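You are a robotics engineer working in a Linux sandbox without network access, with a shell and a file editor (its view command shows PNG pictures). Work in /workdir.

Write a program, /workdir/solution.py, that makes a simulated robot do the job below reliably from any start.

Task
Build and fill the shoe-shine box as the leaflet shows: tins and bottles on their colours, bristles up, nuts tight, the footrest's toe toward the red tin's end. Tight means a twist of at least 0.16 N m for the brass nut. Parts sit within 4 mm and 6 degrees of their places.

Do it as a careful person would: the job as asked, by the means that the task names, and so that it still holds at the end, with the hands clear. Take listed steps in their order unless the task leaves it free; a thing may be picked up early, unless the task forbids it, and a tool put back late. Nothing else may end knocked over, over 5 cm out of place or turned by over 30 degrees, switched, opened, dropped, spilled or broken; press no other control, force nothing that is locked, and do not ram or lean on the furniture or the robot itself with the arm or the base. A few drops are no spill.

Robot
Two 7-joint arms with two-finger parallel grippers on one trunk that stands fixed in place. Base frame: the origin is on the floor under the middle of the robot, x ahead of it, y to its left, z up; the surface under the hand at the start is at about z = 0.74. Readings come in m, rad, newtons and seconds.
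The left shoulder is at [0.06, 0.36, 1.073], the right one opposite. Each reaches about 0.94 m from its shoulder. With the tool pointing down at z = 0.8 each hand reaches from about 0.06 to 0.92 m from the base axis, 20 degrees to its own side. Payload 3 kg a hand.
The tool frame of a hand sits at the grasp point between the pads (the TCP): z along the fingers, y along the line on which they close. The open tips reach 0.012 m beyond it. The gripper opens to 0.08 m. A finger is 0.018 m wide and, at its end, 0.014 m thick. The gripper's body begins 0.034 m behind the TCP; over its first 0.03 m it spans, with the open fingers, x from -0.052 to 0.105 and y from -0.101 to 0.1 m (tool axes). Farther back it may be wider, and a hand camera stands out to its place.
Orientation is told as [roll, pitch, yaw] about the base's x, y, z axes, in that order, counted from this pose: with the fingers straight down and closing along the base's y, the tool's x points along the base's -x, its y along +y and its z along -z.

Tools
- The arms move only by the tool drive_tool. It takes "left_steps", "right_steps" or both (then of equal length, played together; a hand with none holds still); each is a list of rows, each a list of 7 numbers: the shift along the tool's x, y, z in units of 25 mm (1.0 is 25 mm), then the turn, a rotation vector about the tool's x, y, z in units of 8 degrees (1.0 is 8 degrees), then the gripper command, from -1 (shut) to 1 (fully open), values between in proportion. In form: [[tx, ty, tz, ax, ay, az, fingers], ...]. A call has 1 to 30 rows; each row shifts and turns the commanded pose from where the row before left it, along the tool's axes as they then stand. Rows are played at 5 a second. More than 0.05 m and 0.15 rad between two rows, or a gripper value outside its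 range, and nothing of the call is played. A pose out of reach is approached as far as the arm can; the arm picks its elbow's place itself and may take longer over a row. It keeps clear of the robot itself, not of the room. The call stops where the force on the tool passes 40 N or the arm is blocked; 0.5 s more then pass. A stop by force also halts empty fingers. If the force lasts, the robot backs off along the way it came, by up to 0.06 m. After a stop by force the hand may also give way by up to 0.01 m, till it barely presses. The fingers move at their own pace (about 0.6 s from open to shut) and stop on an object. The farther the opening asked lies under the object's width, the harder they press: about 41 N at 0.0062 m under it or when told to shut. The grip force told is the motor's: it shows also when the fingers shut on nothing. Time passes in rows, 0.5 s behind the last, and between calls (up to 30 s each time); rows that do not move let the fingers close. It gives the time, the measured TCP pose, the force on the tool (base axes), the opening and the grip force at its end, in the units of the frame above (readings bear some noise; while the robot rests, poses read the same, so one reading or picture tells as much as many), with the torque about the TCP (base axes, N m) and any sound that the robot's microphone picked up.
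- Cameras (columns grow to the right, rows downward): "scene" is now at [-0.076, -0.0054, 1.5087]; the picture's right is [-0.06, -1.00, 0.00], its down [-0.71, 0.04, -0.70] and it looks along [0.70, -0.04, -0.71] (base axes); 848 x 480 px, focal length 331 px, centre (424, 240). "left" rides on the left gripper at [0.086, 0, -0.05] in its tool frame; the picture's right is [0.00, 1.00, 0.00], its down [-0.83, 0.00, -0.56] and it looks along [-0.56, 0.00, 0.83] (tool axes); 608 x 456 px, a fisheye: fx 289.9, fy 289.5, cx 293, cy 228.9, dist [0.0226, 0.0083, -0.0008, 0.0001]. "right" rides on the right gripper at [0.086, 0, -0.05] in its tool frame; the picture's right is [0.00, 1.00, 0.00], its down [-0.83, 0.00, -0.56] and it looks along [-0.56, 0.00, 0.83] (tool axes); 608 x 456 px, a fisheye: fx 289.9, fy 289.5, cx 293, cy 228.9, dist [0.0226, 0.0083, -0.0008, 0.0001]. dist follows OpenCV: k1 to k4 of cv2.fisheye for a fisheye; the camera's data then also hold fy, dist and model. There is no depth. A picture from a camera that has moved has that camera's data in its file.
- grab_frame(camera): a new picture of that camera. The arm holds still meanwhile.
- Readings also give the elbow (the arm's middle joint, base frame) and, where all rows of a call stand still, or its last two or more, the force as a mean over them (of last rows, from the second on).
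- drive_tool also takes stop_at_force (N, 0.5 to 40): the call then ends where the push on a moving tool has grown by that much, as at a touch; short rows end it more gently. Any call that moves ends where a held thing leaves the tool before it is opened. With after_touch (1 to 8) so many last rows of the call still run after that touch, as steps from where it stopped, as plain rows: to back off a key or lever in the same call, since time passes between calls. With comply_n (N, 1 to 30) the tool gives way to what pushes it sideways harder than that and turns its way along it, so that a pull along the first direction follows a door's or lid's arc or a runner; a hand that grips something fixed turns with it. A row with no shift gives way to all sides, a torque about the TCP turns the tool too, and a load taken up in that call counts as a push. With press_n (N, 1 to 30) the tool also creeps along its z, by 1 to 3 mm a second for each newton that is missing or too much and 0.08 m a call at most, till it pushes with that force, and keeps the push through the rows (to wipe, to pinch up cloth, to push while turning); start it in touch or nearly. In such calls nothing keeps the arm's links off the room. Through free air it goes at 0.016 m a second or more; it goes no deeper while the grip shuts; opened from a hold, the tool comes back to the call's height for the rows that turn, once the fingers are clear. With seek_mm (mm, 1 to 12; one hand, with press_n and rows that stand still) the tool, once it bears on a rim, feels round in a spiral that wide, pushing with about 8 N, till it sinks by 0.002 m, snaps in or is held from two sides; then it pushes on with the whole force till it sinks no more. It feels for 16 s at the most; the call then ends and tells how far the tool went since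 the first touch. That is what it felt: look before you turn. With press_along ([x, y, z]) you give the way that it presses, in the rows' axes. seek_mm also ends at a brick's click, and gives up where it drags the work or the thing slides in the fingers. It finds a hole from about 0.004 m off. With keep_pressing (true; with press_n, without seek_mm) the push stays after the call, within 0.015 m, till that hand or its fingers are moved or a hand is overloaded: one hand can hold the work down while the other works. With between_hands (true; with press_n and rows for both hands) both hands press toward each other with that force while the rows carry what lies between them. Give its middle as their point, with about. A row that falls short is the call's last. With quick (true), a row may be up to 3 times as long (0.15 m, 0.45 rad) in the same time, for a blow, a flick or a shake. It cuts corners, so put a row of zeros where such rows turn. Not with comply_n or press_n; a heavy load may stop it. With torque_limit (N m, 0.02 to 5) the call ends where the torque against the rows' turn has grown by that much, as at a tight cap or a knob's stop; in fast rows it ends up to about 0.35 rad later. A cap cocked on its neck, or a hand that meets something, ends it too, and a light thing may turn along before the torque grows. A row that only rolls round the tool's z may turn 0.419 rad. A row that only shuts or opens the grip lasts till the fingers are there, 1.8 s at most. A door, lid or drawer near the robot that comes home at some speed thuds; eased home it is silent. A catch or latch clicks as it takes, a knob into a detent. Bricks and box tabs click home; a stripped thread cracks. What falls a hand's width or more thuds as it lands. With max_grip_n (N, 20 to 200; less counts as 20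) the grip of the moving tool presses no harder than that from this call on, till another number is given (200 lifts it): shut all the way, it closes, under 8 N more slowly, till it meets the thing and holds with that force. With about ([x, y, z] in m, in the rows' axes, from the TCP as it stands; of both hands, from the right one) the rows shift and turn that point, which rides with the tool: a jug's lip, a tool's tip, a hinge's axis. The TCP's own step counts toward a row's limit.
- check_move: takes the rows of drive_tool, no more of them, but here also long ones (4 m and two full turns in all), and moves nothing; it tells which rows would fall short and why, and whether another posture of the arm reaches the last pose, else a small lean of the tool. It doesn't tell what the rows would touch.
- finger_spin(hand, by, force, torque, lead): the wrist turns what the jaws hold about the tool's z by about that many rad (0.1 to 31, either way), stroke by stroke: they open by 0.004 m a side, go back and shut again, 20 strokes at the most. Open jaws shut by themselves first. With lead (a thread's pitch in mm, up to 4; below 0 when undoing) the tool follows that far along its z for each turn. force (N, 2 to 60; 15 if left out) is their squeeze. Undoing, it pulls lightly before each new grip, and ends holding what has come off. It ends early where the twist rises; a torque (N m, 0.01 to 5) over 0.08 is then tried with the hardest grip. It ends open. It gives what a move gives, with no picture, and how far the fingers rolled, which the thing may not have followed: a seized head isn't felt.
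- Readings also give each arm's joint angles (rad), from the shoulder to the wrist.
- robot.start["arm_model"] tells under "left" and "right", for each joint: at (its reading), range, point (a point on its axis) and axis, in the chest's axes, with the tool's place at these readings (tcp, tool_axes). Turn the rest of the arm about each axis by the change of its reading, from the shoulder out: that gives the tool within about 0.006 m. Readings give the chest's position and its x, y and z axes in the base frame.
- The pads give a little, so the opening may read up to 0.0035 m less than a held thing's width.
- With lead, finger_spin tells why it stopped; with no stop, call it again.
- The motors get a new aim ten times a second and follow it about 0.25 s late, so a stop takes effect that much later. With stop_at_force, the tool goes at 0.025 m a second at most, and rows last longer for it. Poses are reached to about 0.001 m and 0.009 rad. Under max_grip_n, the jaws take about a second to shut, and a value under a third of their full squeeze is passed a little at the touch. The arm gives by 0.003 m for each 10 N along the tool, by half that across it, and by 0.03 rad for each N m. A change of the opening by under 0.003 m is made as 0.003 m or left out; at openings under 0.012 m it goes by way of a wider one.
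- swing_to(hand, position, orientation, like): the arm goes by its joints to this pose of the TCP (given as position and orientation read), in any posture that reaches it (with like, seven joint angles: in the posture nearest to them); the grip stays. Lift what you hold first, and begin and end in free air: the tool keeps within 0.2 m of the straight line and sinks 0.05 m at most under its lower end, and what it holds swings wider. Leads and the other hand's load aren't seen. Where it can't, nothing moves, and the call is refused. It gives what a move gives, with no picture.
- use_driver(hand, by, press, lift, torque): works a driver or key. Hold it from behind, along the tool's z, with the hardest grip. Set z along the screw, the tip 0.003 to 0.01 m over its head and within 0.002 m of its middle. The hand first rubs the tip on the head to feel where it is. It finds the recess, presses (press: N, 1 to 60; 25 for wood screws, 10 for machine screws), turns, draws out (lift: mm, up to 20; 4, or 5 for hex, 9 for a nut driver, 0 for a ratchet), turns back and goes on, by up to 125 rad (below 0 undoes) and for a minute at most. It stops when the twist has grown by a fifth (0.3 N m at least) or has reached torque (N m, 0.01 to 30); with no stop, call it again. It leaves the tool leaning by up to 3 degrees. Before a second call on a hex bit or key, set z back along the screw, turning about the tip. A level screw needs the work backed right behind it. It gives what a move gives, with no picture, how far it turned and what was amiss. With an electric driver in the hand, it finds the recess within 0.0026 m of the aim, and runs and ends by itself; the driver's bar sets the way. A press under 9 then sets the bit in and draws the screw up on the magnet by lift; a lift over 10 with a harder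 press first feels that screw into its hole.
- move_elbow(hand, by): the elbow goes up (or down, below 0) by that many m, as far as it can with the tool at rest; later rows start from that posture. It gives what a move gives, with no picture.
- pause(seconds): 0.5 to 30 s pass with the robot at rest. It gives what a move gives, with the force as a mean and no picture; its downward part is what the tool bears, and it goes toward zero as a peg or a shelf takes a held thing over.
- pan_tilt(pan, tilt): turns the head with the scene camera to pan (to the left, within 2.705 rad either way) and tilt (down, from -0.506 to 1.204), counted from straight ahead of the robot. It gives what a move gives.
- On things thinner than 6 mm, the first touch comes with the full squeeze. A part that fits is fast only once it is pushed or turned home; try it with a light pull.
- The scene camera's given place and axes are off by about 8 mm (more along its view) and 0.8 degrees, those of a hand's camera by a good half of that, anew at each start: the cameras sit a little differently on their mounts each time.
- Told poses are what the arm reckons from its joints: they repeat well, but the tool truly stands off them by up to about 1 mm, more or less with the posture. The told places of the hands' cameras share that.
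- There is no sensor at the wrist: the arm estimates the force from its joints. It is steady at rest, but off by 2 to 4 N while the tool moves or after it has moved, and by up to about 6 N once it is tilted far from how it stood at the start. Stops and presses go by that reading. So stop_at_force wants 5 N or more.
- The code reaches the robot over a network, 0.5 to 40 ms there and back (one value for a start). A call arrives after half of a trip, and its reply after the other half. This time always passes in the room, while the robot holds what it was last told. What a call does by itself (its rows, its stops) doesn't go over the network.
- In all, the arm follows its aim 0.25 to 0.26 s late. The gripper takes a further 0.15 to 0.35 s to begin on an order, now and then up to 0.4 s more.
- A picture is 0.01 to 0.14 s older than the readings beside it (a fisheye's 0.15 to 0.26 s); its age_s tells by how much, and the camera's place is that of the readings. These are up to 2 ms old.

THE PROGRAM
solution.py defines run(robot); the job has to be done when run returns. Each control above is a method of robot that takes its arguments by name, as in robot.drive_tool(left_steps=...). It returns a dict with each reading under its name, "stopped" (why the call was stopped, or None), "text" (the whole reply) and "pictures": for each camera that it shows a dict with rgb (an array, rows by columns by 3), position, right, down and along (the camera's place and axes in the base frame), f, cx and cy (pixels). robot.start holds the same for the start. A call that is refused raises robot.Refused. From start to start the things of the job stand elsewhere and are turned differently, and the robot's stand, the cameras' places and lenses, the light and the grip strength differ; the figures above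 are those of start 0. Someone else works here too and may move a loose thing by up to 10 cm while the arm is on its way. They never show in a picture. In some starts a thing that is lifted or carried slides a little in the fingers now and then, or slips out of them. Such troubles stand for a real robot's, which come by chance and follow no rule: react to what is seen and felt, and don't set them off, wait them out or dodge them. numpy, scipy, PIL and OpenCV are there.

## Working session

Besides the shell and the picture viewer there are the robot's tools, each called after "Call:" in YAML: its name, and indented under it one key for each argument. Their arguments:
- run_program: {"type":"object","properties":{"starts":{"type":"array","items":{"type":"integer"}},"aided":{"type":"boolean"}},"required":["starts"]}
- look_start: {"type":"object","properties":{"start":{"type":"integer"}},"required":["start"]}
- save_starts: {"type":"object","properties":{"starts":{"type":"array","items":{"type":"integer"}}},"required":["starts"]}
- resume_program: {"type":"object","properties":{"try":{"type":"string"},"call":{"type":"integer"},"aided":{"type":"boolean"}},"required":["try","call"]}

Start 0 reads:
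time: 0.0
left_position: [0.5716, 0.1573, 1.1018]
left_orientation: [0.0, 0.001, 0.0]
left_wrist_force: [0.0, 0.0, 0.0]
left_torque: [0.0, 0.0, 0.0]
left_finger_gap: 0.08
left_grasp_force: 0.0
left_joint angles: [0.293, -0.014, 0.084, 2.005, 0.002, 1.152, 0.377]
left_elbow: [0.132, 0.331, 1.3899]
right_position: [0.5668, -0.3132, 1.0544]
right_orientation: [0.0, 0.0, 0.0]
right_wrist_force: [0.0, 0.0, 0.0]
right_torque: [0.0, 0.0, 0.0]
right_finger_gap: 0.08
right_grasp_force: 0.1
right_joint angles: [0.035, -0.096, 0.056, 2.227, 0.007, 1.011, 0.087]
right_elbow: [0.1121, -0.3539, 1.395]
chest position: [-0.0001, 0.0002, 1.073]
chest axes: [[1.0, 0.0, 0.0], [0.0, 1.0, 0.0], [0.0, 0.0, 1.0]]
head pan, tilt: [-0.061, 0.796]
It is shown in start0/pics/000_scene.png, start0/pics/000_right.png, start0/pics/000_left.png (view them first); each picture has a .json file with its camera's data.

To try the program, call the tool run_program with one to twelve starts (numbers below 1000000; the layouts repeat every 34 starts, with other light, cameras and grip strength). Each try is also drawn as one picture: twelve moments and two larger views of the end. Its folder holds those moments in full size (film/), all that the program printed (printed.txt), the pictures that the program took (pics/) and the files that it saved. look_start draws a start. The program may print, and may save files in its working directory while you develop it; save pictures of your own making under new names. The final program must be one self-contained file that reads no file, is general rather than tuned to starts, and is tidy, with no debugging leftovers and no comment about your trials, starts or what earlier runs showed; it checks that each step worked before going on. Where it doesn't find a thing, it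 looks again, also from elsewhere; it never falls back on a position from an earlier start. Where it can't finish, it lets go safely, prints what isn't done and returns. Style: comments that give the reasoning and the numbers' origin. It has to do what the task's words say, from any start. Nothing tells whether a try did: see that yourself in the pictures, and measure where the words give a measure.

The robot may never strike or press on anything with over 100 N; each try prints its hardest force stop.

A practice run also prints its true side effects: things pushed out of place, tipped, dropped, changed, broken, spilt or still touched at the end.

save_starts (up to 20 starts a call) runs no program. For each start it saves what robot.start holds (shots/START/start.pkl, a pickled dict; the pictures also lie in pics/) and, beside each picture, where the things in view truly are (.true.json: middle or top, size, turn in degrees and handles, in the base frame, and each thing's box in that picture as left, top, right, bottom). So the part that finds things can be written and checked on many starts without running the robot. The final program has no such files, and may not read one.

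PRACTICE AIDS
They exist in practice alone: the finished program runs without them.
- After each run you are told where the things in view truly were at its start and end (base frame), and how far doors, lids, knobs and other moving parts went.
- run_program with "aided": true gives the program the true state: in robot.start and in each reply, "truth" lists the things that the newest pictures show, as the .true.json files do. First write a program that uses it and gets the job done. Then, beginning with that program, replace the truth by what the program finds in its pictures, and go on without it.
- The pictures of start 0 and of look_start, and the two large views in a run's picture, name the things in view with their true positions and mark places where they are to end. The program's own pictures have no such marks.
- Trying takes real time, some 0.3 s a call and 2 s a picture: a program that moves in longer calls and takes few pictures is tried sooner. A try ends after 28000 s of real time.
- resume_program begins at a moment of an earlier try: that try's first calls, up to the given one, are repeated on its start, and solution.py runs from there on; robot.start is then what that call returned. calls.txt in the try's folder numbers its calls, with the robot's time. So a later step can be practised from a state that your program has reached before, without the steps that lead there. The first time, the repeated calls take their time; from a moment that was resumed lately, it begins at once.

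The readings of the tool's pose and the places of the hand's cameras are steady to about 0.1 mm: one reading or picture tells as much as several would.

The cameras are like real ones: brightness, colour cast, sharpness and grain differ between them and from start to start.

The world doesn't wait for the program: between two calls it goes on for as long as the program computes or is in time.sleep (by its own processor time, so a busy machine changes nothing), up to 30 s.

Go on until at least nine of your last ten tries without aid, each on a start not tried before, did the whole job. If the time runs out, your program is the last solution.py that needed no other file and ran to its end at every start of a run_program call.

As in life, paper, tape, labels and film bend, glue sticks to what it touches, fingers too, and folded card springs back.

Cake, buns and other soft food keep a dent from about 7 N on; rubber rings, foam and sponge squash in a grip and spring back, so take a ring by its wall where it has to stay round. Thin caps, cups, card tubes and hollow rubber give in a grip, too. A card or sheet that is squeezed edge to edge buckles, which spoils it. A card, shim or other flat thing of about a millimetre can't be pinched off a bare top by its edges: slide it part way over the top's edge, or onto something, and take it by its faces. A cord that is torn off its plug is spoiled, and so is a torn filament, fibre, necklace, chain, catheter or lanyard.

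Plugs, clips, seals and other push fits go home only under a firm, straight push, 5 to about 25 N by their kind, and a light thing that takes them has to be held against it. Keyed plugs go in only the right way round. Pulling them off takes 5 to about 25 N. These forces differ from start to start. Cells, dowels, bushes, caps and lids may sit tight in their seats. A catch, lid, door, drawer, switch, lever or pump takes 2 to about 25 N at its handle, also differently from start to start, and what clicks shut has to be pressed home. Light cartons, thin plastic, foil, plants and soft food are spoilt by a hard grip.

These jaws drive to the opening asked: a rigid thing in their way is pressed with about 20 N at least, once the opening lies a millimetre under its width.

```bash
cd /workdir; ls -laR . | head -50; cat start0/pics/*.json
```

```text
.:
total 16
drwxr-xr-x  4 agent agent 4096 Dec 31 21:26 .
drwxr-xr-x 22 root  root  4096 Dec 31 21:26 ..
drwxr-xr-x  2 agent agent 4096 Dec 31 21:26 pics
drwxr-xr-x  3 agent agent 4096 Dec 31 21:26 start0

./pics:
total 8
drwxr-xr-x 2 agent agent 4096 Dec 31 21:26 .
drwxr-xr-x 4 agent agent 4096 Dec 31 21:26 ..

./start0:
total 12
drwxr-xr-x 3 agent agent 4096 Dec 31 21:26 .
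drwxr-xr-x 4 agent agent 4096 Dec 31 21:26 ..
drwxr-xr-x 2 agent agent 4096 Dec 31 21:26 pics

./start0/pics:
total 1240
drwxr-xr-x 2 agent agent   4096 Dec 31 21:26 .
drwxr-xr-x 3 agent agent   4096 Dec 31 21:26 ..
-rw-r--r-- 1 agent agent    270 Jan  1  1970 000_left.json
-rw-r--r-- 1 agent agent 363801 Jan  1  1970 000_left.png
-rw-r--r-- 1 agent agent    272 Jan  1  1970 000_right.json
-rw-r--r-- 1 agent agent 385105 Jan  1  1970 000_right.png
-rw-r--r-- 1 agent agent    197 Jan  1  1970 000_scene.json
-rw-r--r-- 1 agent agent 495366 Jan  1  1970 000_scene.png
{"position": [0.4853, 0.157, 1.1519], "right": [-0.0014, 1.0, 0.0011], "down": [0.8275, 0.0005, 0.5615], "along": [0.5615, 0.0017, -0.8275], "f": 289.9, "cx": 293.0, "cy": 228.9, "fy": 289.5, "dist": [0.0226, 0.0083, -0.0008, 0.0001], "model": "fisheye", "age_s": 0.205}{"position": [0.4808, -0.3122, 1.1054], "right": [-0.0011, 1.0, 0.0009], "down": [0.8274, 0.0004, 0.5616], "along": [0.5616, 0.0013, -0.8274], "f": 289.9, "cx": 293.0, "cy": 228.9, "fy": 289.5, "dist": [0.0226, 0.0083, -0.0008, 0.0001], "model": "fisheye", "age_s": 0.222}{"position": [-0.076, -0.0054, 1.5087], "right": [-0.0615, -0.9981, 0.0], "down": [-0.7135, 0.044, -0.6993], "along": [0.698, -0.043, -0.7148], "f": 330.8, "cx": 424.0, "cy": 240.0, "age_s": 0.026}
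```

View /workdir/start0/pics/000_scene.png

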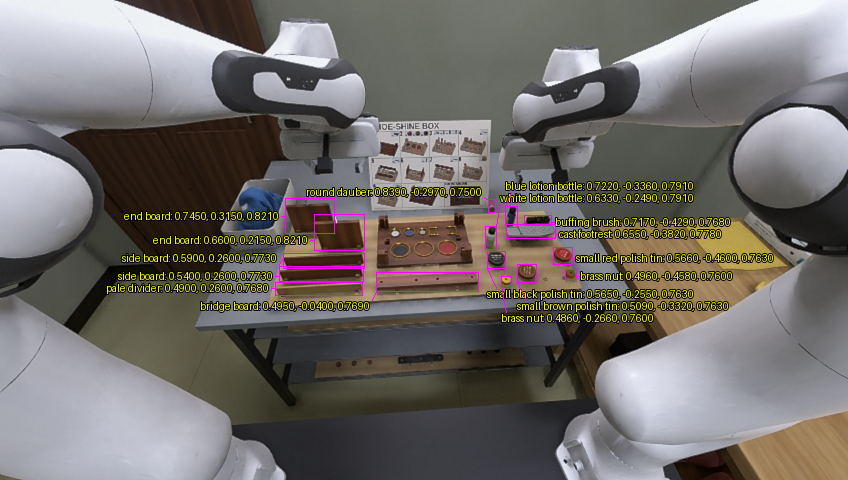

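View /workdir/start0/pics/000_right.png

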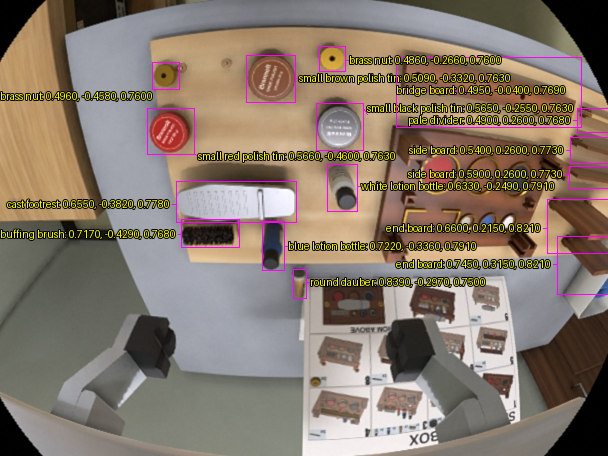

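View /workdir/start0/pics/000_left.png

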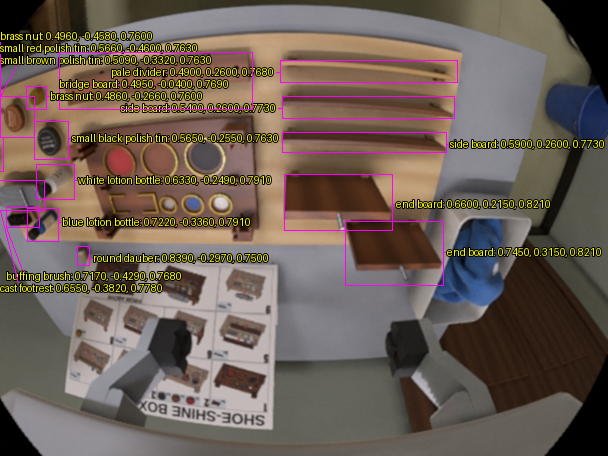

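Call:
save_starts:
  starts: [0,1,2,3,4,5,6,7,8,9,10,11,12,13,14,15,16,17,18,19]

```text
shots/0: start.pkl, pics/000_scene.true.json, pics/000_right.true.json, pics/000_left.true.json
shots/1: start.pkl, pics/000_scene.true.json, pics/000_right.true.json, pics/000_left.true.json
shots/2: start.pkl, pics/000_scene.true.json, pics/000_right.true.json, pics/000_left.true.json
shots/3: start.pkl, pics/000_scene.true.json, pics/000_right.true.json, pics/000_left.true.json
shots/4: start.pkl, pics/000_scene.true.json, pics/000_right.true.json, pics/000_left.true.json
shots/5: start.pkl, pics/000_scene.true.json, pics/000_right.true.json, pics/000_left.true.json
shots/6: start.pkl, pics/000_scene.true.json, pics/000_right.true.json, pics/000_left.true.json
shots/7: start.pkl, pics/000_scene.true.json, pics/000_right.true.json, pics/000_left.true.json
shots/8: start.pkl, pics/000_scene.true.json, pics/000_right.true.json, pics/000_left.true.json
shots/9: start.pkl, pics/000_scene.true.json, pics/000_right.true.json, pics/000_left.true.json
shots/10: start.pkl, pics/000_scene.true.json, pics/000_right.true.json, pics/000_left.true.json
shots/11: start.pkl, pics/000_scene.true.json, pics/000_right.true.json, pics/000_left.true.json
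shots/12: start.pkl, pics/000_scene.true.json, pics/000_right.true.json, pics/000_left.true.json
shots/13: start.pkl, pics/000_scene.true.json, pics/000_right.true.json, pics/000_left.true.json
shots/14: start.pkl, pics/000_scene.true.json, pics/000_right.true.json, pics/000_left.true.json
shots/15: start.pkl, pics/000_scene.true.json, pics/000_right.true.json, pics/000_left.true.json
shots/16: start.pkl, pics/000_scene.true.json, pics/000_right.true.json, pics/000_left.true.json
shots/17: start.pkl, pics/000_scene.true.json, pics/000_right.true.json, pics/000_left.true.json
shots/18: start.pkl, pics/000_scene.true.json, pics/000_right.true.json, pics/000_left.true.json
shots/19: start.pkl, pics/000_scene.true.json, pics/000_right.true.json, pics/000_left.true.json
```

```bash
cd /workdir; ls shots shots/0 shots/0/pics; nproc; free -g; python3 -c "import cv2,scipy,numpy,sys;print(cv2.__version__,scipy.__version__,numpy.__version__,sys.version)"; pip list 2>/dev/null
```

```text
shots:
0
1
10
11
12
13
14
15
16
17
18
19
2
3
4
5
6
7
8
9

shots/0:
pics
start.pkl

shots/0/pics:
000_left.json
000_left.png
000_left.true.json
000_right.json
000_right.png
000_right.true.json
000_scene.json
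000_scene.png
000_scene.true.json
2
               total        used        free      shared  buff/cache   available
Mem:               3           0           3           0           0           3
Swap:              0           0           0
4.12.0 1.16.1 2.3.5 3.13.15 (main, Aug  5 2026, 12:25:43) [GCC 15.3.0]
```

Call:
save_starts:
  starts: [20,21,22,23,24,25,26,27,28,29,30,31,32,33]

```text
shots/20: start.pkl, pics/000_scene.true.json, pics/000_right.true.json, pics/000_left.true.json
shots/21: start.pkl, pics/000_scene.true.json, pics/000_right.true.json, pics/000_left.true.json
shots/22: start.pkl, pics/000_scene.true.json, pics/000_right.true.json, pics/000_left.true.json
shots/23: start.pkl, pics/000_scene.true.json, pics/000_right.true.json, pics/000_left.true.json
shots/24: start.pkl, pics/000_scene.true.json, pics/000_right.true.json, pics/000_left.true.json
shots/25: start.pkl, pics/000_scene.true.json, pics/000_right.true.json, pics/000_left.true.json
shots/26: start.pkl, pics/000_scene.true.json, pics/000_right.true.json, pics/000_left.true.json
shots/27: start.pkl, pics/000_scene.true.json, pics/000_right.true.json, pics/000_left.true.json
shots/28: start.pkl, pics/000_scene.true.json, pics/000_right.true.json, pics/000_left.true.json
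shots/29: start.pkl, pics/000_scene.true.json, pics/000_right.true.json, pics/000_left.true.json
shots/30: start.pkl, pics/000_scene.true.json, pics/000_right.true.json, pics/000_left.true.json
shots/31: start.pkl, pics/000_scene.true.json, pics/000_right.true.json, pics/000_left.true.json
shots/32: start.pkl, pics/000_scene.true.json, pics/000_right.true.json, pics/000_left.true.json
shots/33: start.pkl, pics/000_scene.true.json, pics/000_right.true.json, pics/000_left.true.json
```

```bash
cd /workdir; cat shots/0/pics/000_scene.true.json; echo; python3 -c "
import pickle
s=pickle.load(open('shots/0/start.pkl','rb'))
for k,v in s.items():
    if k=='pictures':
        for c,p in v.items(): print(c,{a:(b if a!='rgb' else b.shape) for a,b in p.items()})
    else: print(k,repr(v))
"
```

```text
{"time_s": 0.0, "things": [{"name": "side board", "centre": [0.54, 0.26, 0.773], "size": [0.23, 0.006, 0.042], "yaw": -90.0, "tilt": 0, "foot_top_z": [0.752, 0.794], "box": [279, 266, 363, 281]}, {"name": "end board", "centre": [0.66, 0.215, 0.821], "size": [0.133, 0.012, 0.138], "yaw": -90.0, "tilt": 0, "foot_top_z": [0.752, 0.89], "box": [314, 214, 364, 250]}, {"name": "side board", "centre": [0.59, 0.26, 0.773], "size": [0.23, 0.006, 0.042], "yaw": -90.0, "tilt": 0, "foot_top_z": [0.752, 0.794], "box": [283, 253, 364, 268]}, {"name": "end board", "centre": [0.745, 0.315, 0.821], "size": [0.133, 0.012, 0.138], "yaw": -90.0, "tilt": 0, "foot_top_z": [0.752, 0.89], "box": [285, 198, 334, 233]}, {"name": "pale divider", "centre": [0.49, 0.26, 0.768], "size": [0.233, 0.006, 0.032], "yaw": -90.0, "tilt": 0, "foot_top_z": [0.752, 0.784], "box": [275, 282, 362, 295]}, {"name": "small black polish tin", "centre": [0.565, -0.255, 0.763], "size": [0.052, 0.052, 0.022], "yaw": -90.0, "tilt":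 0, "foot_top_z": [0.752, 0.774], "box": [487, 251, 505, 268]}, {"name": "small brown polish tin", "centre": [0.509, -0.332, 0.763], "size": [0.052, 0.052, 0.022], "yaw": 161.0, "tilt": 0, "foot_top_z": [0.752, 0.774], "box": [517, 264, 536, 282]}, {"name": "small red polish tin", "centre": [0.566, -0.46, 0.763], "size": [0.052, 0.052, 0.022], "yaw": 140.0, "tilt": 0, "foot_top_z": [0.752, 0.774], "box": [553, 247, 572, 264]}, {"name": "white lotion bottle", "centre": [0.633, -0.249, 0.791], "size": [0.028, 0.028, 0.078], "yaw": -88.0, "tilt": 0, "foot_top_z": [0.752, 0.83], "box": [485, 226, 496, 249]}, {"name": "blue lotion bottle", "centre": [0.722, -0.336, 0.791], "size": [0.028, 0.028, 0.078], "yaw": 122.0, "tilt": 0, "foot_top_z": [0.752, 0.83], "box": [505, 206, 517, 227]}, {"name": "round dauber", "centre": [0.839, -0.297, 0.75], "size": [0.022, 0.022, 0.058], "yaw": 87.0, "tilt": 94, "foot_top_z": [0.732, 0.768], "box": [488, 199, 495, 212]}, {"name": "buffing brush", "centre": [0.717, -0.429, 0.768], "size": [0.083, 0.028, 0.033], "yaw": -88.0, "tilt": 0, "foot_top_z": [0.752, 0.785], "box": [524, 215, 551, 225]}, {"name": "bridge board", "centre": [0.495, -0.04, 0.769], "size": [0.286, 0.036, 0.014], "yaw": -90.0, "tilt": 0, "foot_top_z": [0.762, 0.776], "box": [376, 272, 478, 291]}, {"name": "cast footrest", "centre": [0.655, -0.382, 0.778], "size": [0.153, 0.053, 0.046], "yaw": -90.0, "tilt": 0, "foot_top_z": [0.755, 0.801], "box": [506, 224, 555, 238]}, {"name": "brass nut", "centre": [0.496, -0.458, 0.76], "size": [0.027, 0.026, 0.016], "yaw": -52.0, "tilt": 0, "foot_top_z": [0.752, 0.768], "box": [565, 269, 576, 279]}, {"name": "brass nut", "centre": [0.486, -0.266, 0.76], "size": [0.027, 0.026, 0.016], "yaw": -47.0, "tilt": 0, "foot_top_z": [0.752, 0.768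], "box": [501, 276, 511, 285]}]}
stopped None
text 'time: 0.0\nleft_position: [0.5716, 0.1573, 1.1018]\nleft_orientation: [0.0, 0.001, 0.0]\nleft_wrist_force: [0.0, 0.0, 0.0]\nleft_torque: [0.0, 0.0, 0.0]\nleft_finger_gap: 0.08\nleft_grasp_force: 0.0\nleft_joint angles: [0.293, -0.014, 0.084, 2.005, 0.002, 1.152, 0.377]\nleft_elbow: [0.132, 0.331, 1.3899]\nright_position: [0.5668, -0.3132, 1.0544]\nright_orientation: [0.0, 0.0, 0.0]\nright_wrist_force: [0.0, 0.0, 0.0]\nright_torque: [0.0, 0.0, 0.0]\nright_finger_gap: 0.08\nright_grasp_force: 0.1\nright_joint angles: [0.035, -0.096, 0.056, 2.227, 0.007, 1.011, 0.087]\nright_elbow: [0.1121, -0.3539, 1.395]\nchest position: [-0.0001, 0.0002, 1.073]\nchest axes: [[1.0, 0.0, 0.0], [0.0, 1.0, 0.0], [0.0, 0.0, 1.0]]\nhead pan, tilt: [-0.061, 0.796]'
time 0.0
left_position [0.5716, 0.1573, 1.1018]
left_orientation [0.0, 0.001, 0.0]
left_wrist_force [0.0, 0.0, 0.0]
left_torque [0.0, 0.0, 0.0]
left_finger_gap 0.08
left_grasp_force 0.0
left_joint angles [0.293, -0.014, 0.084, 2.005, 0.002, 1.152, 0.377]
left_elbow [0.132, 0.331, 1.3899]
right_position [0.5668, -0.3132, 1.0544]
right_orientation [0.0, 0.0, 0.0]
right_wrist_force [0.0, 0.0, 0.0]
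right_torque [0.0, 0.0, 0.0]
right_finger_gap 0.08
right_grasp_force 0.1
right_joint angles [0.035, -0.096, 0.056, 2.227, 0.007, 1.011, 0.087]
right_elbow [0.1121, -0.3539, 1.395]
chest position [-0.0001, 0.0002, 1.073]
chest axes [[1.0, 0.0, 0.0], [0.0, 1.0, 0.0], [0.0, 0.0, 1.0]]
head pan, tilt [-0.061, 0.796]
scene {'position': array([-0.076 , -0.0054,  1.5087]), 'right': array([-0.0615, -0.9981,  0.    ]), 'down': array([-0.7135,  0.044 , -0.6993]), 'along': array([ 0.698 , -0.043 , -0.7148]), 'f': 330.8, 'cx': 424.0, 'cy': 240.0, 'age_s': 0.026, 'rgb': (480, 848, 3)}
right {'position': array([ 0.4808, -0.3122,  1.1054]), 'right': array([-1.1e-03,  1.0e+00,  9.0e-04]), 'down': array([8.274e-01, 4.000e-04, 5.616e-01]), 'along': array([ 0.5616,  0.0013, -0.8274]), 'f': 289.9, 'cx': 293.0, 'cy': 228.9, 'fy': 289.5, 'dist': array([ 0.0226,  0.0083, -0.0008,  0.0001]), 'model': 'fisheye', 'age_s': 0.222, 'rgb': (456, 608, 3)}
left {'position': array([0.4853, 0.157 , 1.1519]), 'right': array([-0.0014,  1.    ,  0.0011]), 'down': array([8.275e-01, 5.000e-04, 5.615e-01]), 'along': array([ 0.5615,  0.0017, -0.8275]), 'f': 289.9, 'cx': 293.0, 'cy': 228.9, 'fy': 289.5, 'dist': array([ 0.0226,  0.0083, -0.0008,  0.0001]), 'model': 'fisheye', 'age_s': 0.205, 'rgb': (456, 608, 3)}
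arm_model {'left': {'at': [0.29234, -0.01414, 0.08465, 2.00486, 0.00122, 1.15122, 0.37664], 'range': [[-2.86234, 2.86234], [-1.72788, 1.72788], [-2.86234, 2.86234], [0.10472, 3.03687], [-2.86234, 2.86234], [-0.57596, 3.12414], [-3.64774, 2.07694]], 'point': [[0.06, 0.36, 0.0], [0.06, 0.36, 0.0], [0.0557, 0.3613, 0.316], [0.1324, 0.3309, 0.3171], [0.4897, 0.1896, 0.2359], [0.4897, 0.1896, 0.2359], [0.5715, 0.1573, 0.1288]], 'axis': [[0.0, 0.0, -1.0], [0.2882, 0.9576, 0.0], [0.0135, -0.0041, -0.9999], [0.3681, 0.9298, 0.0012], [-0.8492, 0.3356, 0.4078], [0.3676, 0.93, 0.0001], [0.0004, -0.0002, 1.0]], 'slides': [False, False, False, False, False, False, False], 'tcp': [0.5715, 0.1573, 0.0288], 'tool_axes': [[-1.0, -0.0002, 0.0004], [-0.0002, 1.0, 0.0002], [-0.0004, 0.0002, -1.0]]}, 'right': {'at': [0.03578, -0.09599, 0.05533, 2.22652, 0.00628, 1.01124, 0.08744], 'range': [[-2.86234, 2.86234], [-1.72788, 1.72788], [-2.86234, 2.86234], [0.10472, 3.03687], [-2.86234, 2.86234], [-0.57596, 3.12414], [-3.64774, 2.07694]], 'point': [[0.06, -0.36, 0.0], [0.06, -0.36, 0.0], [0.0298, -0.3611, 0.3145], [0.1115, -0.3536, 0.3224], [0.4793, -0.3208, 0.1884], [0.4793, -0.3208, 0.1884], [0.5669, -0.3131, 0.0814]], 'axis': [[0.0, 0.0, 1.0], [-0.0357, 0.9994, 0.0], [-0.0957, -0.0034, 0.9954], [-0.0907, 0.9959, -0.0053], [0.8441, 0.074, -0.5311], [-0.0873, 0.9962, 0.0001], [-0.0003, 0.0001, -1.0]], 'slides': [False, False, False, False, False, False, False], 'tcp': [0.5669, -0.3131, -0.0186], 'tool_axes': [[-1.0, 0.0001, 0.0003], [0.0001, 1.0, 0.0001], [-0.0003, 0.0001, -1.0]]}}
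```

View /workdir/shots/0/pics/000_scene.png

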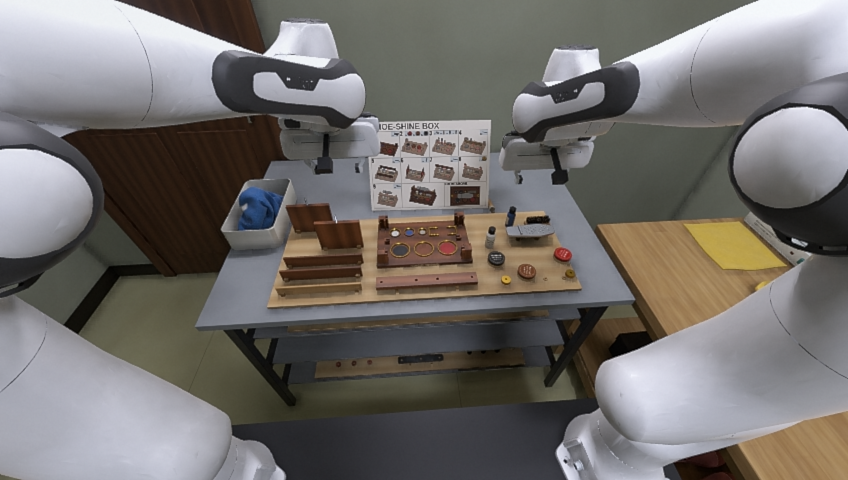

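```bash
cd /workdir; python3 -c "
import json,pickle
for i in range(34):
    T={}
    L=[]
    for c in ['scene','left','right']:
        for t in json.load(open(f'shots/{i}/pics/000_{c}.true.json'))['things']:
            k=(t['name'],tuple(t['centre']))
            T[k]=t
    s=pickle.load(open(f'shots/{i}/start.pkl','rb'))
    if i<6:
        print('==',i,s['left_position'],s['right_position'],s['head pan, tilt'], s['chest position'])
        for k,t in sorted(T.items()): print('  ',t['name'],t['centre'],t['size'],t['yaw'],t['tilt'],t['foot_top_z'],{a:b for a,b in t.items() if a not in ('name','centre','size','yaw','tilt','foot_top_z','box')})
    else: print(i,len(T),s['left_position'],s['right_position'],s['head pan, tilt'])
"
python3 -c "
from PIL import Image
for k in range(3):
    W=Image.new('RGB',(4*480,3*260))
    for j in range(12):
        i=k*12+j
        if i<34:
            W.paste(Image.open(f'shots/{i}/pics/000_scene.png').crop((184,90,664,350)),((j%4)*480,(j//4)*260))
    W.save(f'/tmp/m{k}.png')
"
```

```text
== 0 [0.5716, 0.1573, 1.1018] [0.5668, -0.3132, 1.0544] [-0.061, 0.796] [-0.0001, 0.0002, 1.073]
   blue lotion bottle [0.722, -0.336, 0.791] [0.028, 0.028, 0.078] 122.0 0 [0.752, 0.83] {}
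   brass nut [0.486, -0.266, 0.76] [0.027, 0.026, 0.016] -47.0 0 [0.752, 0.768] {}
   brass nut [0.496, -0.458, 0.76] [0.027, 0.026, 0.016] -52.0 0 [0.752, 0.768] {}
   bridge board [0.495, -0.04, 0.769] [0.286, 0.036, 0.014] -90.0 0 [0.762, 0.776] {}
   buffing brush [0.717, -0.429, 0.768] [0.083, 0.028, 0.033] -88.0 0 [0.752, 0.785] {}
   cast footrest [0.655, -0.382, 0.778] [0.153, 0.053, 0.046] -90.0 0 [0.755, 0.801] {}
   end board [0.66, 0.215, 0.821] [0.133, 0.012, 0.138] -90.0 0 [0.752, 0.89] {}
   end board [0.745, 0.315, 0.821] [0.133, 0.012, 0.138] -90.0 0 [0.752, 0.89] {}
   pale divider [0.49, 0.26, 0.768] [0.233, 0.006, 0.032] -90.0 0 [0.752, 0.784] {}
   round dauber [0.839, -0.297, 0.75] [0.022, 0.022, 0.058] 87.0 94 [0.732, 0.768] {}
   side board [0.54, 0.26, 0.773] [0.23, 0.006, 0.042] -90.0 0 [0.752, 0.794] {}
   side board [0.59, 0.26, 0.773] [0.23, 0.006, 0.042] -90.0 0 [0.752, 0.794] {}
   small black polish tin [0.565, -0.255, 0.763] [0.052, 0.052, 0.022] -90.0 0 [0.752, 0.774] {}
   small brown polish tin [0.509, -0.332, 0.763] [0.052, 0.052, 0.022] 161.0 0 [0.752, 0.774] {}
   small red polish tin [0.566, -0.46, 0.763] [0.052, 0.052, 0.022] 140.0 0 [0.752, 0.774] {}
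   white lotion bottle [0.633, -0.249, 0.791] [0.028, 0.028, 0.078] -88.0 0 [0.752, 0.83] {}
== 1 [0.6479, 0.2346, 1.0686] [0.5601, -0.2758, 1.0516] [-0.073, 0.817] [0.0001, -0.0002, 1.0731]
   blue lotion bottle [0.74, -0.305, 0.791] [0.028, 0.028, 0.078] -90.0 0 [0.752, 0.83] {}
   brass nut [0.49, -0.44, 0.763] [0.027, 0.026, 0.016] -90.0 0 [0.755, 0.771] {}
   brass nut [0.503, -0.346, 0.76] [0.027, 0.026, 0.016] -131.0 0 [0.752, 0.768] {}
   bridge board [0.495, -0.04, 0.769] [0.286, 0.036, 0.014] -90.0 0 [0.762, 0.776] {}
   buffing brush [0.74, -0.415, 0.768] [0.083, 0.028, 0.033] -90.0 0 [0.752, 0.785] {}
   cast footrest [0.655, -0.381, 0.778] [0.153, 0.053, 0.046] -90.0 0 [0.755, 0.801] {}
   end board [0.66, 0.215, 0.821] [0.133, 0.012, 0.138] -90.0 0 [0.752, 0.89] {}
   end board [0.745, 0.315, 0.821] [0.133, 0.012, 0.138] -90.0 0 [0.752, 0.89] {}
   pale divider [0.49, 0.26, 0.768] [0.233, 0.006, 0.032] -90.0 0 [0.752, 0.784] {}
   round dauber [0.785, -0.444, 0.781] [0.022, 0.022, 0.058] -113.0 0 [0.752, 0.81] {}
   side board [0.54, 0.26, 0.773] [0.23, 0.006, 0.042] -90.0 0 [0.752, 0.794] {}
   side board [0.59, 0.26, 0.773] [0.23, 0.006, 0.042] -90.0 0 [0.752, 0.794] {}
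   small black polish tin [0.633, -0.233, 0.763] [0.052, 0.052, 0.022] 93.0 0 [0.752, 0.774] {}
   small brown polish tin [0.587, -0.343, 0.763] [0.052, 0.052, 0.022] -94.0 0 [0.752, 0.774] {}
   small red polish tin [0.554, -0.425, 0.763] [0.052, 0.052, 0.022] 47.0 0 [0.752, 0.774] {}
   white lotion bottle [0.489, -0.224, 0.791] [0.028, 0.028, 0.078] -162.0 0 [0.752, 0.83] {}
== 2 [0.6031, 0.2585, 1.0189] [0.464, -0.2369, 1.0835] [-0.091, 0.757] [0.0001, -0.0, 1.0729]
   blue lotion bottle [0.84, -0.255, 0.791] [0.028, 0.028, 0.078] -90.0 0 [0.752, 0.83] {}
   brass nut [0.606, -0.42, 0.76] [0.027, 0.026, 0.016] -83.0 0 [0.752, 0.768] {}
   brass nut [0.824, -0.321, 0.76] [0.027, 0.026, 0.016] -92.0 0 [0.752, 0.768] {}
   bridge board [0.595, 0.01, 0.769] [0.286, 0.036, 0.014] -90.0 0 [0.762, 0.776] {}
   buffing brush [0.835, -0.41, 0.768] [0.083, 0.028, 0.033] 79.0 0 [0.752, 0.785] {}
   cast footrest [0.755, -0.331, 0.778] [0.153, 0.053, 0.046] -90.0 0 [0.755, 0.801] {}
   end board [0.76, 0.265, 0.821] [0.133, 0.012, 0.138] -90.0 0 [0.752, 0.89] {}
   end board [0.845, 0.365, 0.821] [0.133, 0.012, 0.138] -90.0 0 [0.752, 0.89] {}
   pale divider [0.59, 0.31, 0.768] [0.233, 0.006, 0.032] -90.0 0 [0.752, 0.784] {}
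   round dauber [0.553, -0.477, 0.75] [0.022, 0.022, 0.058] 179.0 94 [0.733, 0.767] {}
   side board [0.64, 0.31, 0.773] [0.23, 0.006, 0.042] -90.0 0 [0.752, 0.794] {}
   side board [0.69, 0.31, 0.773] [0.23, 0.006, 0.042] -90.0 0 [0.752, 0.794] {}
   small black polish tin [0.623, -0.184, 0.763] [0.052, 0.052, 0.022] -19.0 0 [0.752, 0.774] {}
   small brown polish tin [0.665, -0.293, 0.763] [0.052, 0.052, 0.022] -90.0 0 [0.752, 0.774] {}
   small red polish tin [0.698, -0.211, 0.763] [0.052, 0.052, 0.022] -179.0 0 [0.752, 0.774] {}
   white lotion bottle [0.886, -0.179, 0.791] [0.028, 0.028, 0.078] 39.0 0 [0.752, 0.83] {}
== 3 [0.5549, 0.2486, 1.0713] [0.4869, -0.2079, 1.0754] [0.089, 0.826] [-0.0001, -0.0, 1.0732]
   blue lotion bottle [0.575, -0.251, 0.791] [0.028, 0.028, 0.078] -73.0 0 [0.752, 0.83] {}
   brass nut [0.49, -0.39, 0.763] [0.027, 0.026, 0.016] -90.0 0 [0.755, 0.771] {}
   brass nut [0.56, -0.325, 0.76] [0.027, 0.026, 0.016] 169.0 0 [0.752, 0.768] {}
   bridge board [0.495, 0.01, 0.769] [0.286, 0.036, 0.014] -90.0 0 [0.762, 0.776] {}
   buffing brush [0.74, -0.365, 0.768] [0.083, 0.028, 0.033] -90.0 0 [0.752, 0.785] {}
   cast footrest [0.655, -0.332, 0.778] [0.153, 0.053, 0.046] -90.0 0 [0.755, 0.801] {}
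   end board [0.66, 0.265, 0.821] [0.133, 0.012, 0.138] -90.0 0 [0.752, 0.89] {}
   end board [0.745, 0.365, 0.821] [0.133, 0.012, 0.138] -90.0 0 [0.752, 0.89] {}
   pale divider [0.49, 0.31, 0.768] [0.233, 0.006, 0.032] -90.0 0 [0.752, 0.784] {}
   round dauber [0.635, -0.17, 0.781] [0.022, 0.022, 0.058] 145.0 0 [0.752, 0.81] {}
   side board [0.54, 0.31, 0.773] [0.23, 0.006, 0.042] -90.0 0 [0.752, 0.794] {}
   side board [0.59, 0.31, 0.773] [0.23, 0.006, 0.042] -90.0 0 [0.752, 0.794] {}
   small black polish tin [0.785, -0.194, 0.763] [0.052, 0.052, 0.022] -115.0 0 [0.752, 0.774] {}
   small brown polish tin [0.509, -0.261, 0.763] [0.052, 0.052, 0.022] -155.0 0 [0.752, 0.774] {}
   small red polish tin [0.565, -0.381, 0.763] [0.052, 0.052, 0.022] -90.0 0 [0.752, 0.774] {}
   white lotion bottle [0.83, -0.437, 0.754] [0.028, 0.028, 0.078] 85.0 90 [0.734, 0.774] {}
== 4 [0.624, 0.0457, 1.076] [0.4827, -0.3275, 1.0024] [-0.08, 0.801] [0.0001, -0.0002, 1.073]
   blue lotion bottle [0.74, -0.405, 0.791] [0.028, 0.028, 0.078] -90.0 0 [0.752, 0.83] {}
   brass nut [0.495, -0.418, 0.76] [0.027, 0.026, 0.016] 98.0 0 [0.752, 0.768] {}
   brass nut [0.498, -0.514, 0.76] [0.027, 0.026, 0.016] -134.0 0 [0.752, 0.768] {}
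   bridge board [0.495, -0.14, 0.769] [0.286, 0.036, 0.014] -90.0 0 [0.762, 0.776] {}
   buffing brush [0.754, -0.485, 0.768] [0.083, 0.028, 0.033] 93.0 0 [0.752, 0.785] {}
   cast footrest [0.655, -0.481, 0.778] [0.153, 0.053, 0.046] -90.0 0 [0.755, 0.801] {}
   end board [0.66, 0.115, 0.821] [0.133, 0.012, 0.138] -90.0 0 [0.752, 0.89] {}
   end board [0.745, 0.215, 0.821] [0.133, 0.012, 0.138] -90.0 0 [0.752, 0.89] {}
   pale divider [0.49, 0.16, 0.768] [0.233, 0.006, 0.032] -90.0 0 [0.752, 0.784] {}
   round dauber [0.463, -0.371, 0.781] [0.022, 0.022, 0.058] 118.0 0 [0.752, 0.81] {}
   side board [0.54, 0.16, 0.773] [0.23, 0.006, 0.042] -90.0 0 [0.752, 0.794] {}
   side board [0.59, 0.16, 0.773] [0.23, 0.006, 0.042] -90.0 0 [0.752, 0.794] {}
   small black polish tin [0.569, -0.329, 0.763] [0.052, 0.052, 0.022] 83.0 0 [0.752, 0.774] {}
   small brown polish tin [0.565, -0.443, 0.763] [0.052, 0.052, 0.022] -90.0 0 [0.752, 0.774] {}
   small red polish tin [0.565, -0.531, 0.763] [0.052, 0.052, 0.022] -90.0 0 [0.752, 0.774] {}
   white lotion bottle [0.74, -0.345, 0.791] [0.028, 0.028, 0.078] -90.0 0 [0.752, 0.83] {}
== 5 [0.5297, 0.152, 1.0473] [0.4846, -0.3517, 1.0149] [-0.058, 0.808] [0.0001, 0.0001, 1.0729]
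   blue lotion bottle [0.747, -0.322, 0.791] [0.028, 0.028, 0.078] -146.0 0 [0.752, 0.83] {}
   brass nut [0.492, -0.419, 0.76] [0.027, 0.026, 0.016] -93.0 0 [0.752, 0.768] {}
   brass nut [0.501, -0.318, 0.76] [0.027, 0.026, 0.016] -153.0 0 [0.752, 0.768] {}
   bridge board [0.495, -0.04, 0.769] [0.286, 0.036, 0.014] -90.0 0 [0.762, 0.776] {}
   buffing brush [0.755, -0.456, 0.768] [0.083, 0.028, 0.033] -155.0 0 [0.752, 0.785] {}
   cast footrest [0.655, -0.381, 0.778] [0.153, 0.053, 0.046] -90.0 0 [0.755, 0.801] {}
   end board [0.66, 0.215, 0.821] [0.133, 0.012, 0.138] -90.0 0 [0.752, 0.89] {}
   end board [0.745, 0.315, 0.821] [0.133, 0.012, 0.138] -90.0 0 [0.752, 0.89] {}
   pale divider [0.49, 0.26, 0.768] [0.233, 0.006, 0.032] -90.0 0 [0.752, 0.784] {}
   round dauber [0.782, -0.242, 0.781] [0.022, 0.022, 0.058] -20.0 0 [0.752, 0.81] {}
   side board [0.54, 0.26, 0.773] [0.23, 0.006, 0.042] -90.0 0 [0.752, 0.794] {}
   side board [0.59, 0.26, 0.773] [0.23, 0.006, 0.042] -90.0 0 [0.752, 0.794] {}
   small black polish tin [0.673, -0.254, 0.763] [0.052, 0.052, 0.022] 115.0 0 [0.752, 0.774] {}
   small brown polish tin [0.565, -0.343, 0.763] [0.052, 0.052, 0.022] -90.0 0 [0.752, 0.774] {}
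   small red polish tin [0.559, -0.475, 0.763] [0.052, 0.052, 0.022] -8.0 0 [0.752, 0.774] {}
   white lotion bottle [0.575, -0.253, 0.791] [0.028, 0.028, 0.078] 157.0 0 [0.752, 0.83] {}
6 16 [0.4835, 0.042, 1.0328] [0.5317, -0.36, 1.0205] [-0.222, 0.82]
7 16 [0.4993, 0.141, 1.0391] [0.5274, -0.3094, 1.0869] [-0.187, 0.827]
8 16 [0.573, 0.1694, 1.0191] [0.4439, -0.2669, 1.059] [-0.061, 0.812]
9 16 [0.5251, 0.1013, 1.0977] [0.4647, -0.3235, 1.0076] [-0.089, 0.815]
10 16 [0.4788, 0.0775, 1.0366] [0.5401, -0.3966, 1.0529] [-0.129, 0.785]
11 16 [0.6597, 0.1998, 1.0204] [0.5473, -0.2172, 1.0597] [-0.026, 0.752]
12 16 [0.6078, 0.1067, 1.0269] [0.5681, -0.3804, 1.0294] [-0.199, 0.775]
13 16 [0.5319, 0.1921, 1.0651] [0.5809, -0.2729, 1.0369] [-0.017, 0.808]
14 16 [0.5973, 0.1303, 1.034] [0.44, -0.3519, 1.0912] [-0.099, 0.791]
15 16 [0.5074, 0.0948, 1.0386] [0.5555, -0.3546, 1.0615] [-0.138, 0.764]
16 16 [0.5871, 0.114, 1.0961] [0.4623, -0.4462, 1.0199] [-0.119, 0.812]
17 16 [0.517, 0.1251, 1.0027] [0.5195, -0.2875, 1.0945] [-0.185, 0.831]
18 16 [0.5681, 0.1138, 1.0066] [0.5566, -0.3979, 1.0042] [-0.096, 0.756]
19 16 [0.5802, 0.2412, 1.0424] [0.528, -0.2212, 1.0944] [0.005, 0.792]
20 16 [0.5343, 0.1855, 0.9974] [0.5357, -0.308, 0.9988] [-0.003, 0.764]
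21 16 [0.4818, 0.1817, 1.0672] [0.5241, -0.3154, 1.0489] [-0.066, 0.831]
22 16 [0.6363, 0.1885, 1.0853] [0.5836, -0.2259, 1.0014] [-0.056, 0.759]
23 16 [0.5228, 0.1575, 1.0676] [0.568, -0.2612, 1.0264] [-0.014, 0.766]
24 16 [0.675, 0.1251, 1.0068] [0.4731, -0.3214, 1.0222] [-0.171, 0.829]
25 16 [0.5599, 0.2663, 1.0568] [0.524, -0.2288, 1.0099] [-0.066, 0.813]
26 16 [0.5853, 0.1646, 1.0779] [0.5476, -0.3109, 1.0687] [-0.106, 0.787]
27 16 [0.5481, 0.1446, 1.0423] [0.5408, -0.2795, 1.044] [-0.021, 0.794]
28 16 [0.5878, 0.143, 1.0693] [0.5678, -0.3643, 1.0994] [-0.209, 0.801]
29 16 [0.514, 0.2001, 1.0361] [0.5404, -0.2532, 1.0396] [-0.023, 0.787]
30 16 [0.4809, 0.1892, 1.097] [0.5125, -0.3283, 1.0459] [-0.082, 0.805]
31 16 [0.5249, 0.1265, 1.0395] [0.5592, -0.3694, 1.067] [-0.131, 0.803]
32 16 [0.599, 0.1473, 1.0316] [0.4705, -0.3617, 1.0434] [-0.03, 0.763]
33 16 [0.481, 0.0614, 1.0192] [0.5052, -0.3799, 1.0597] [-0.042, 0.738]
```

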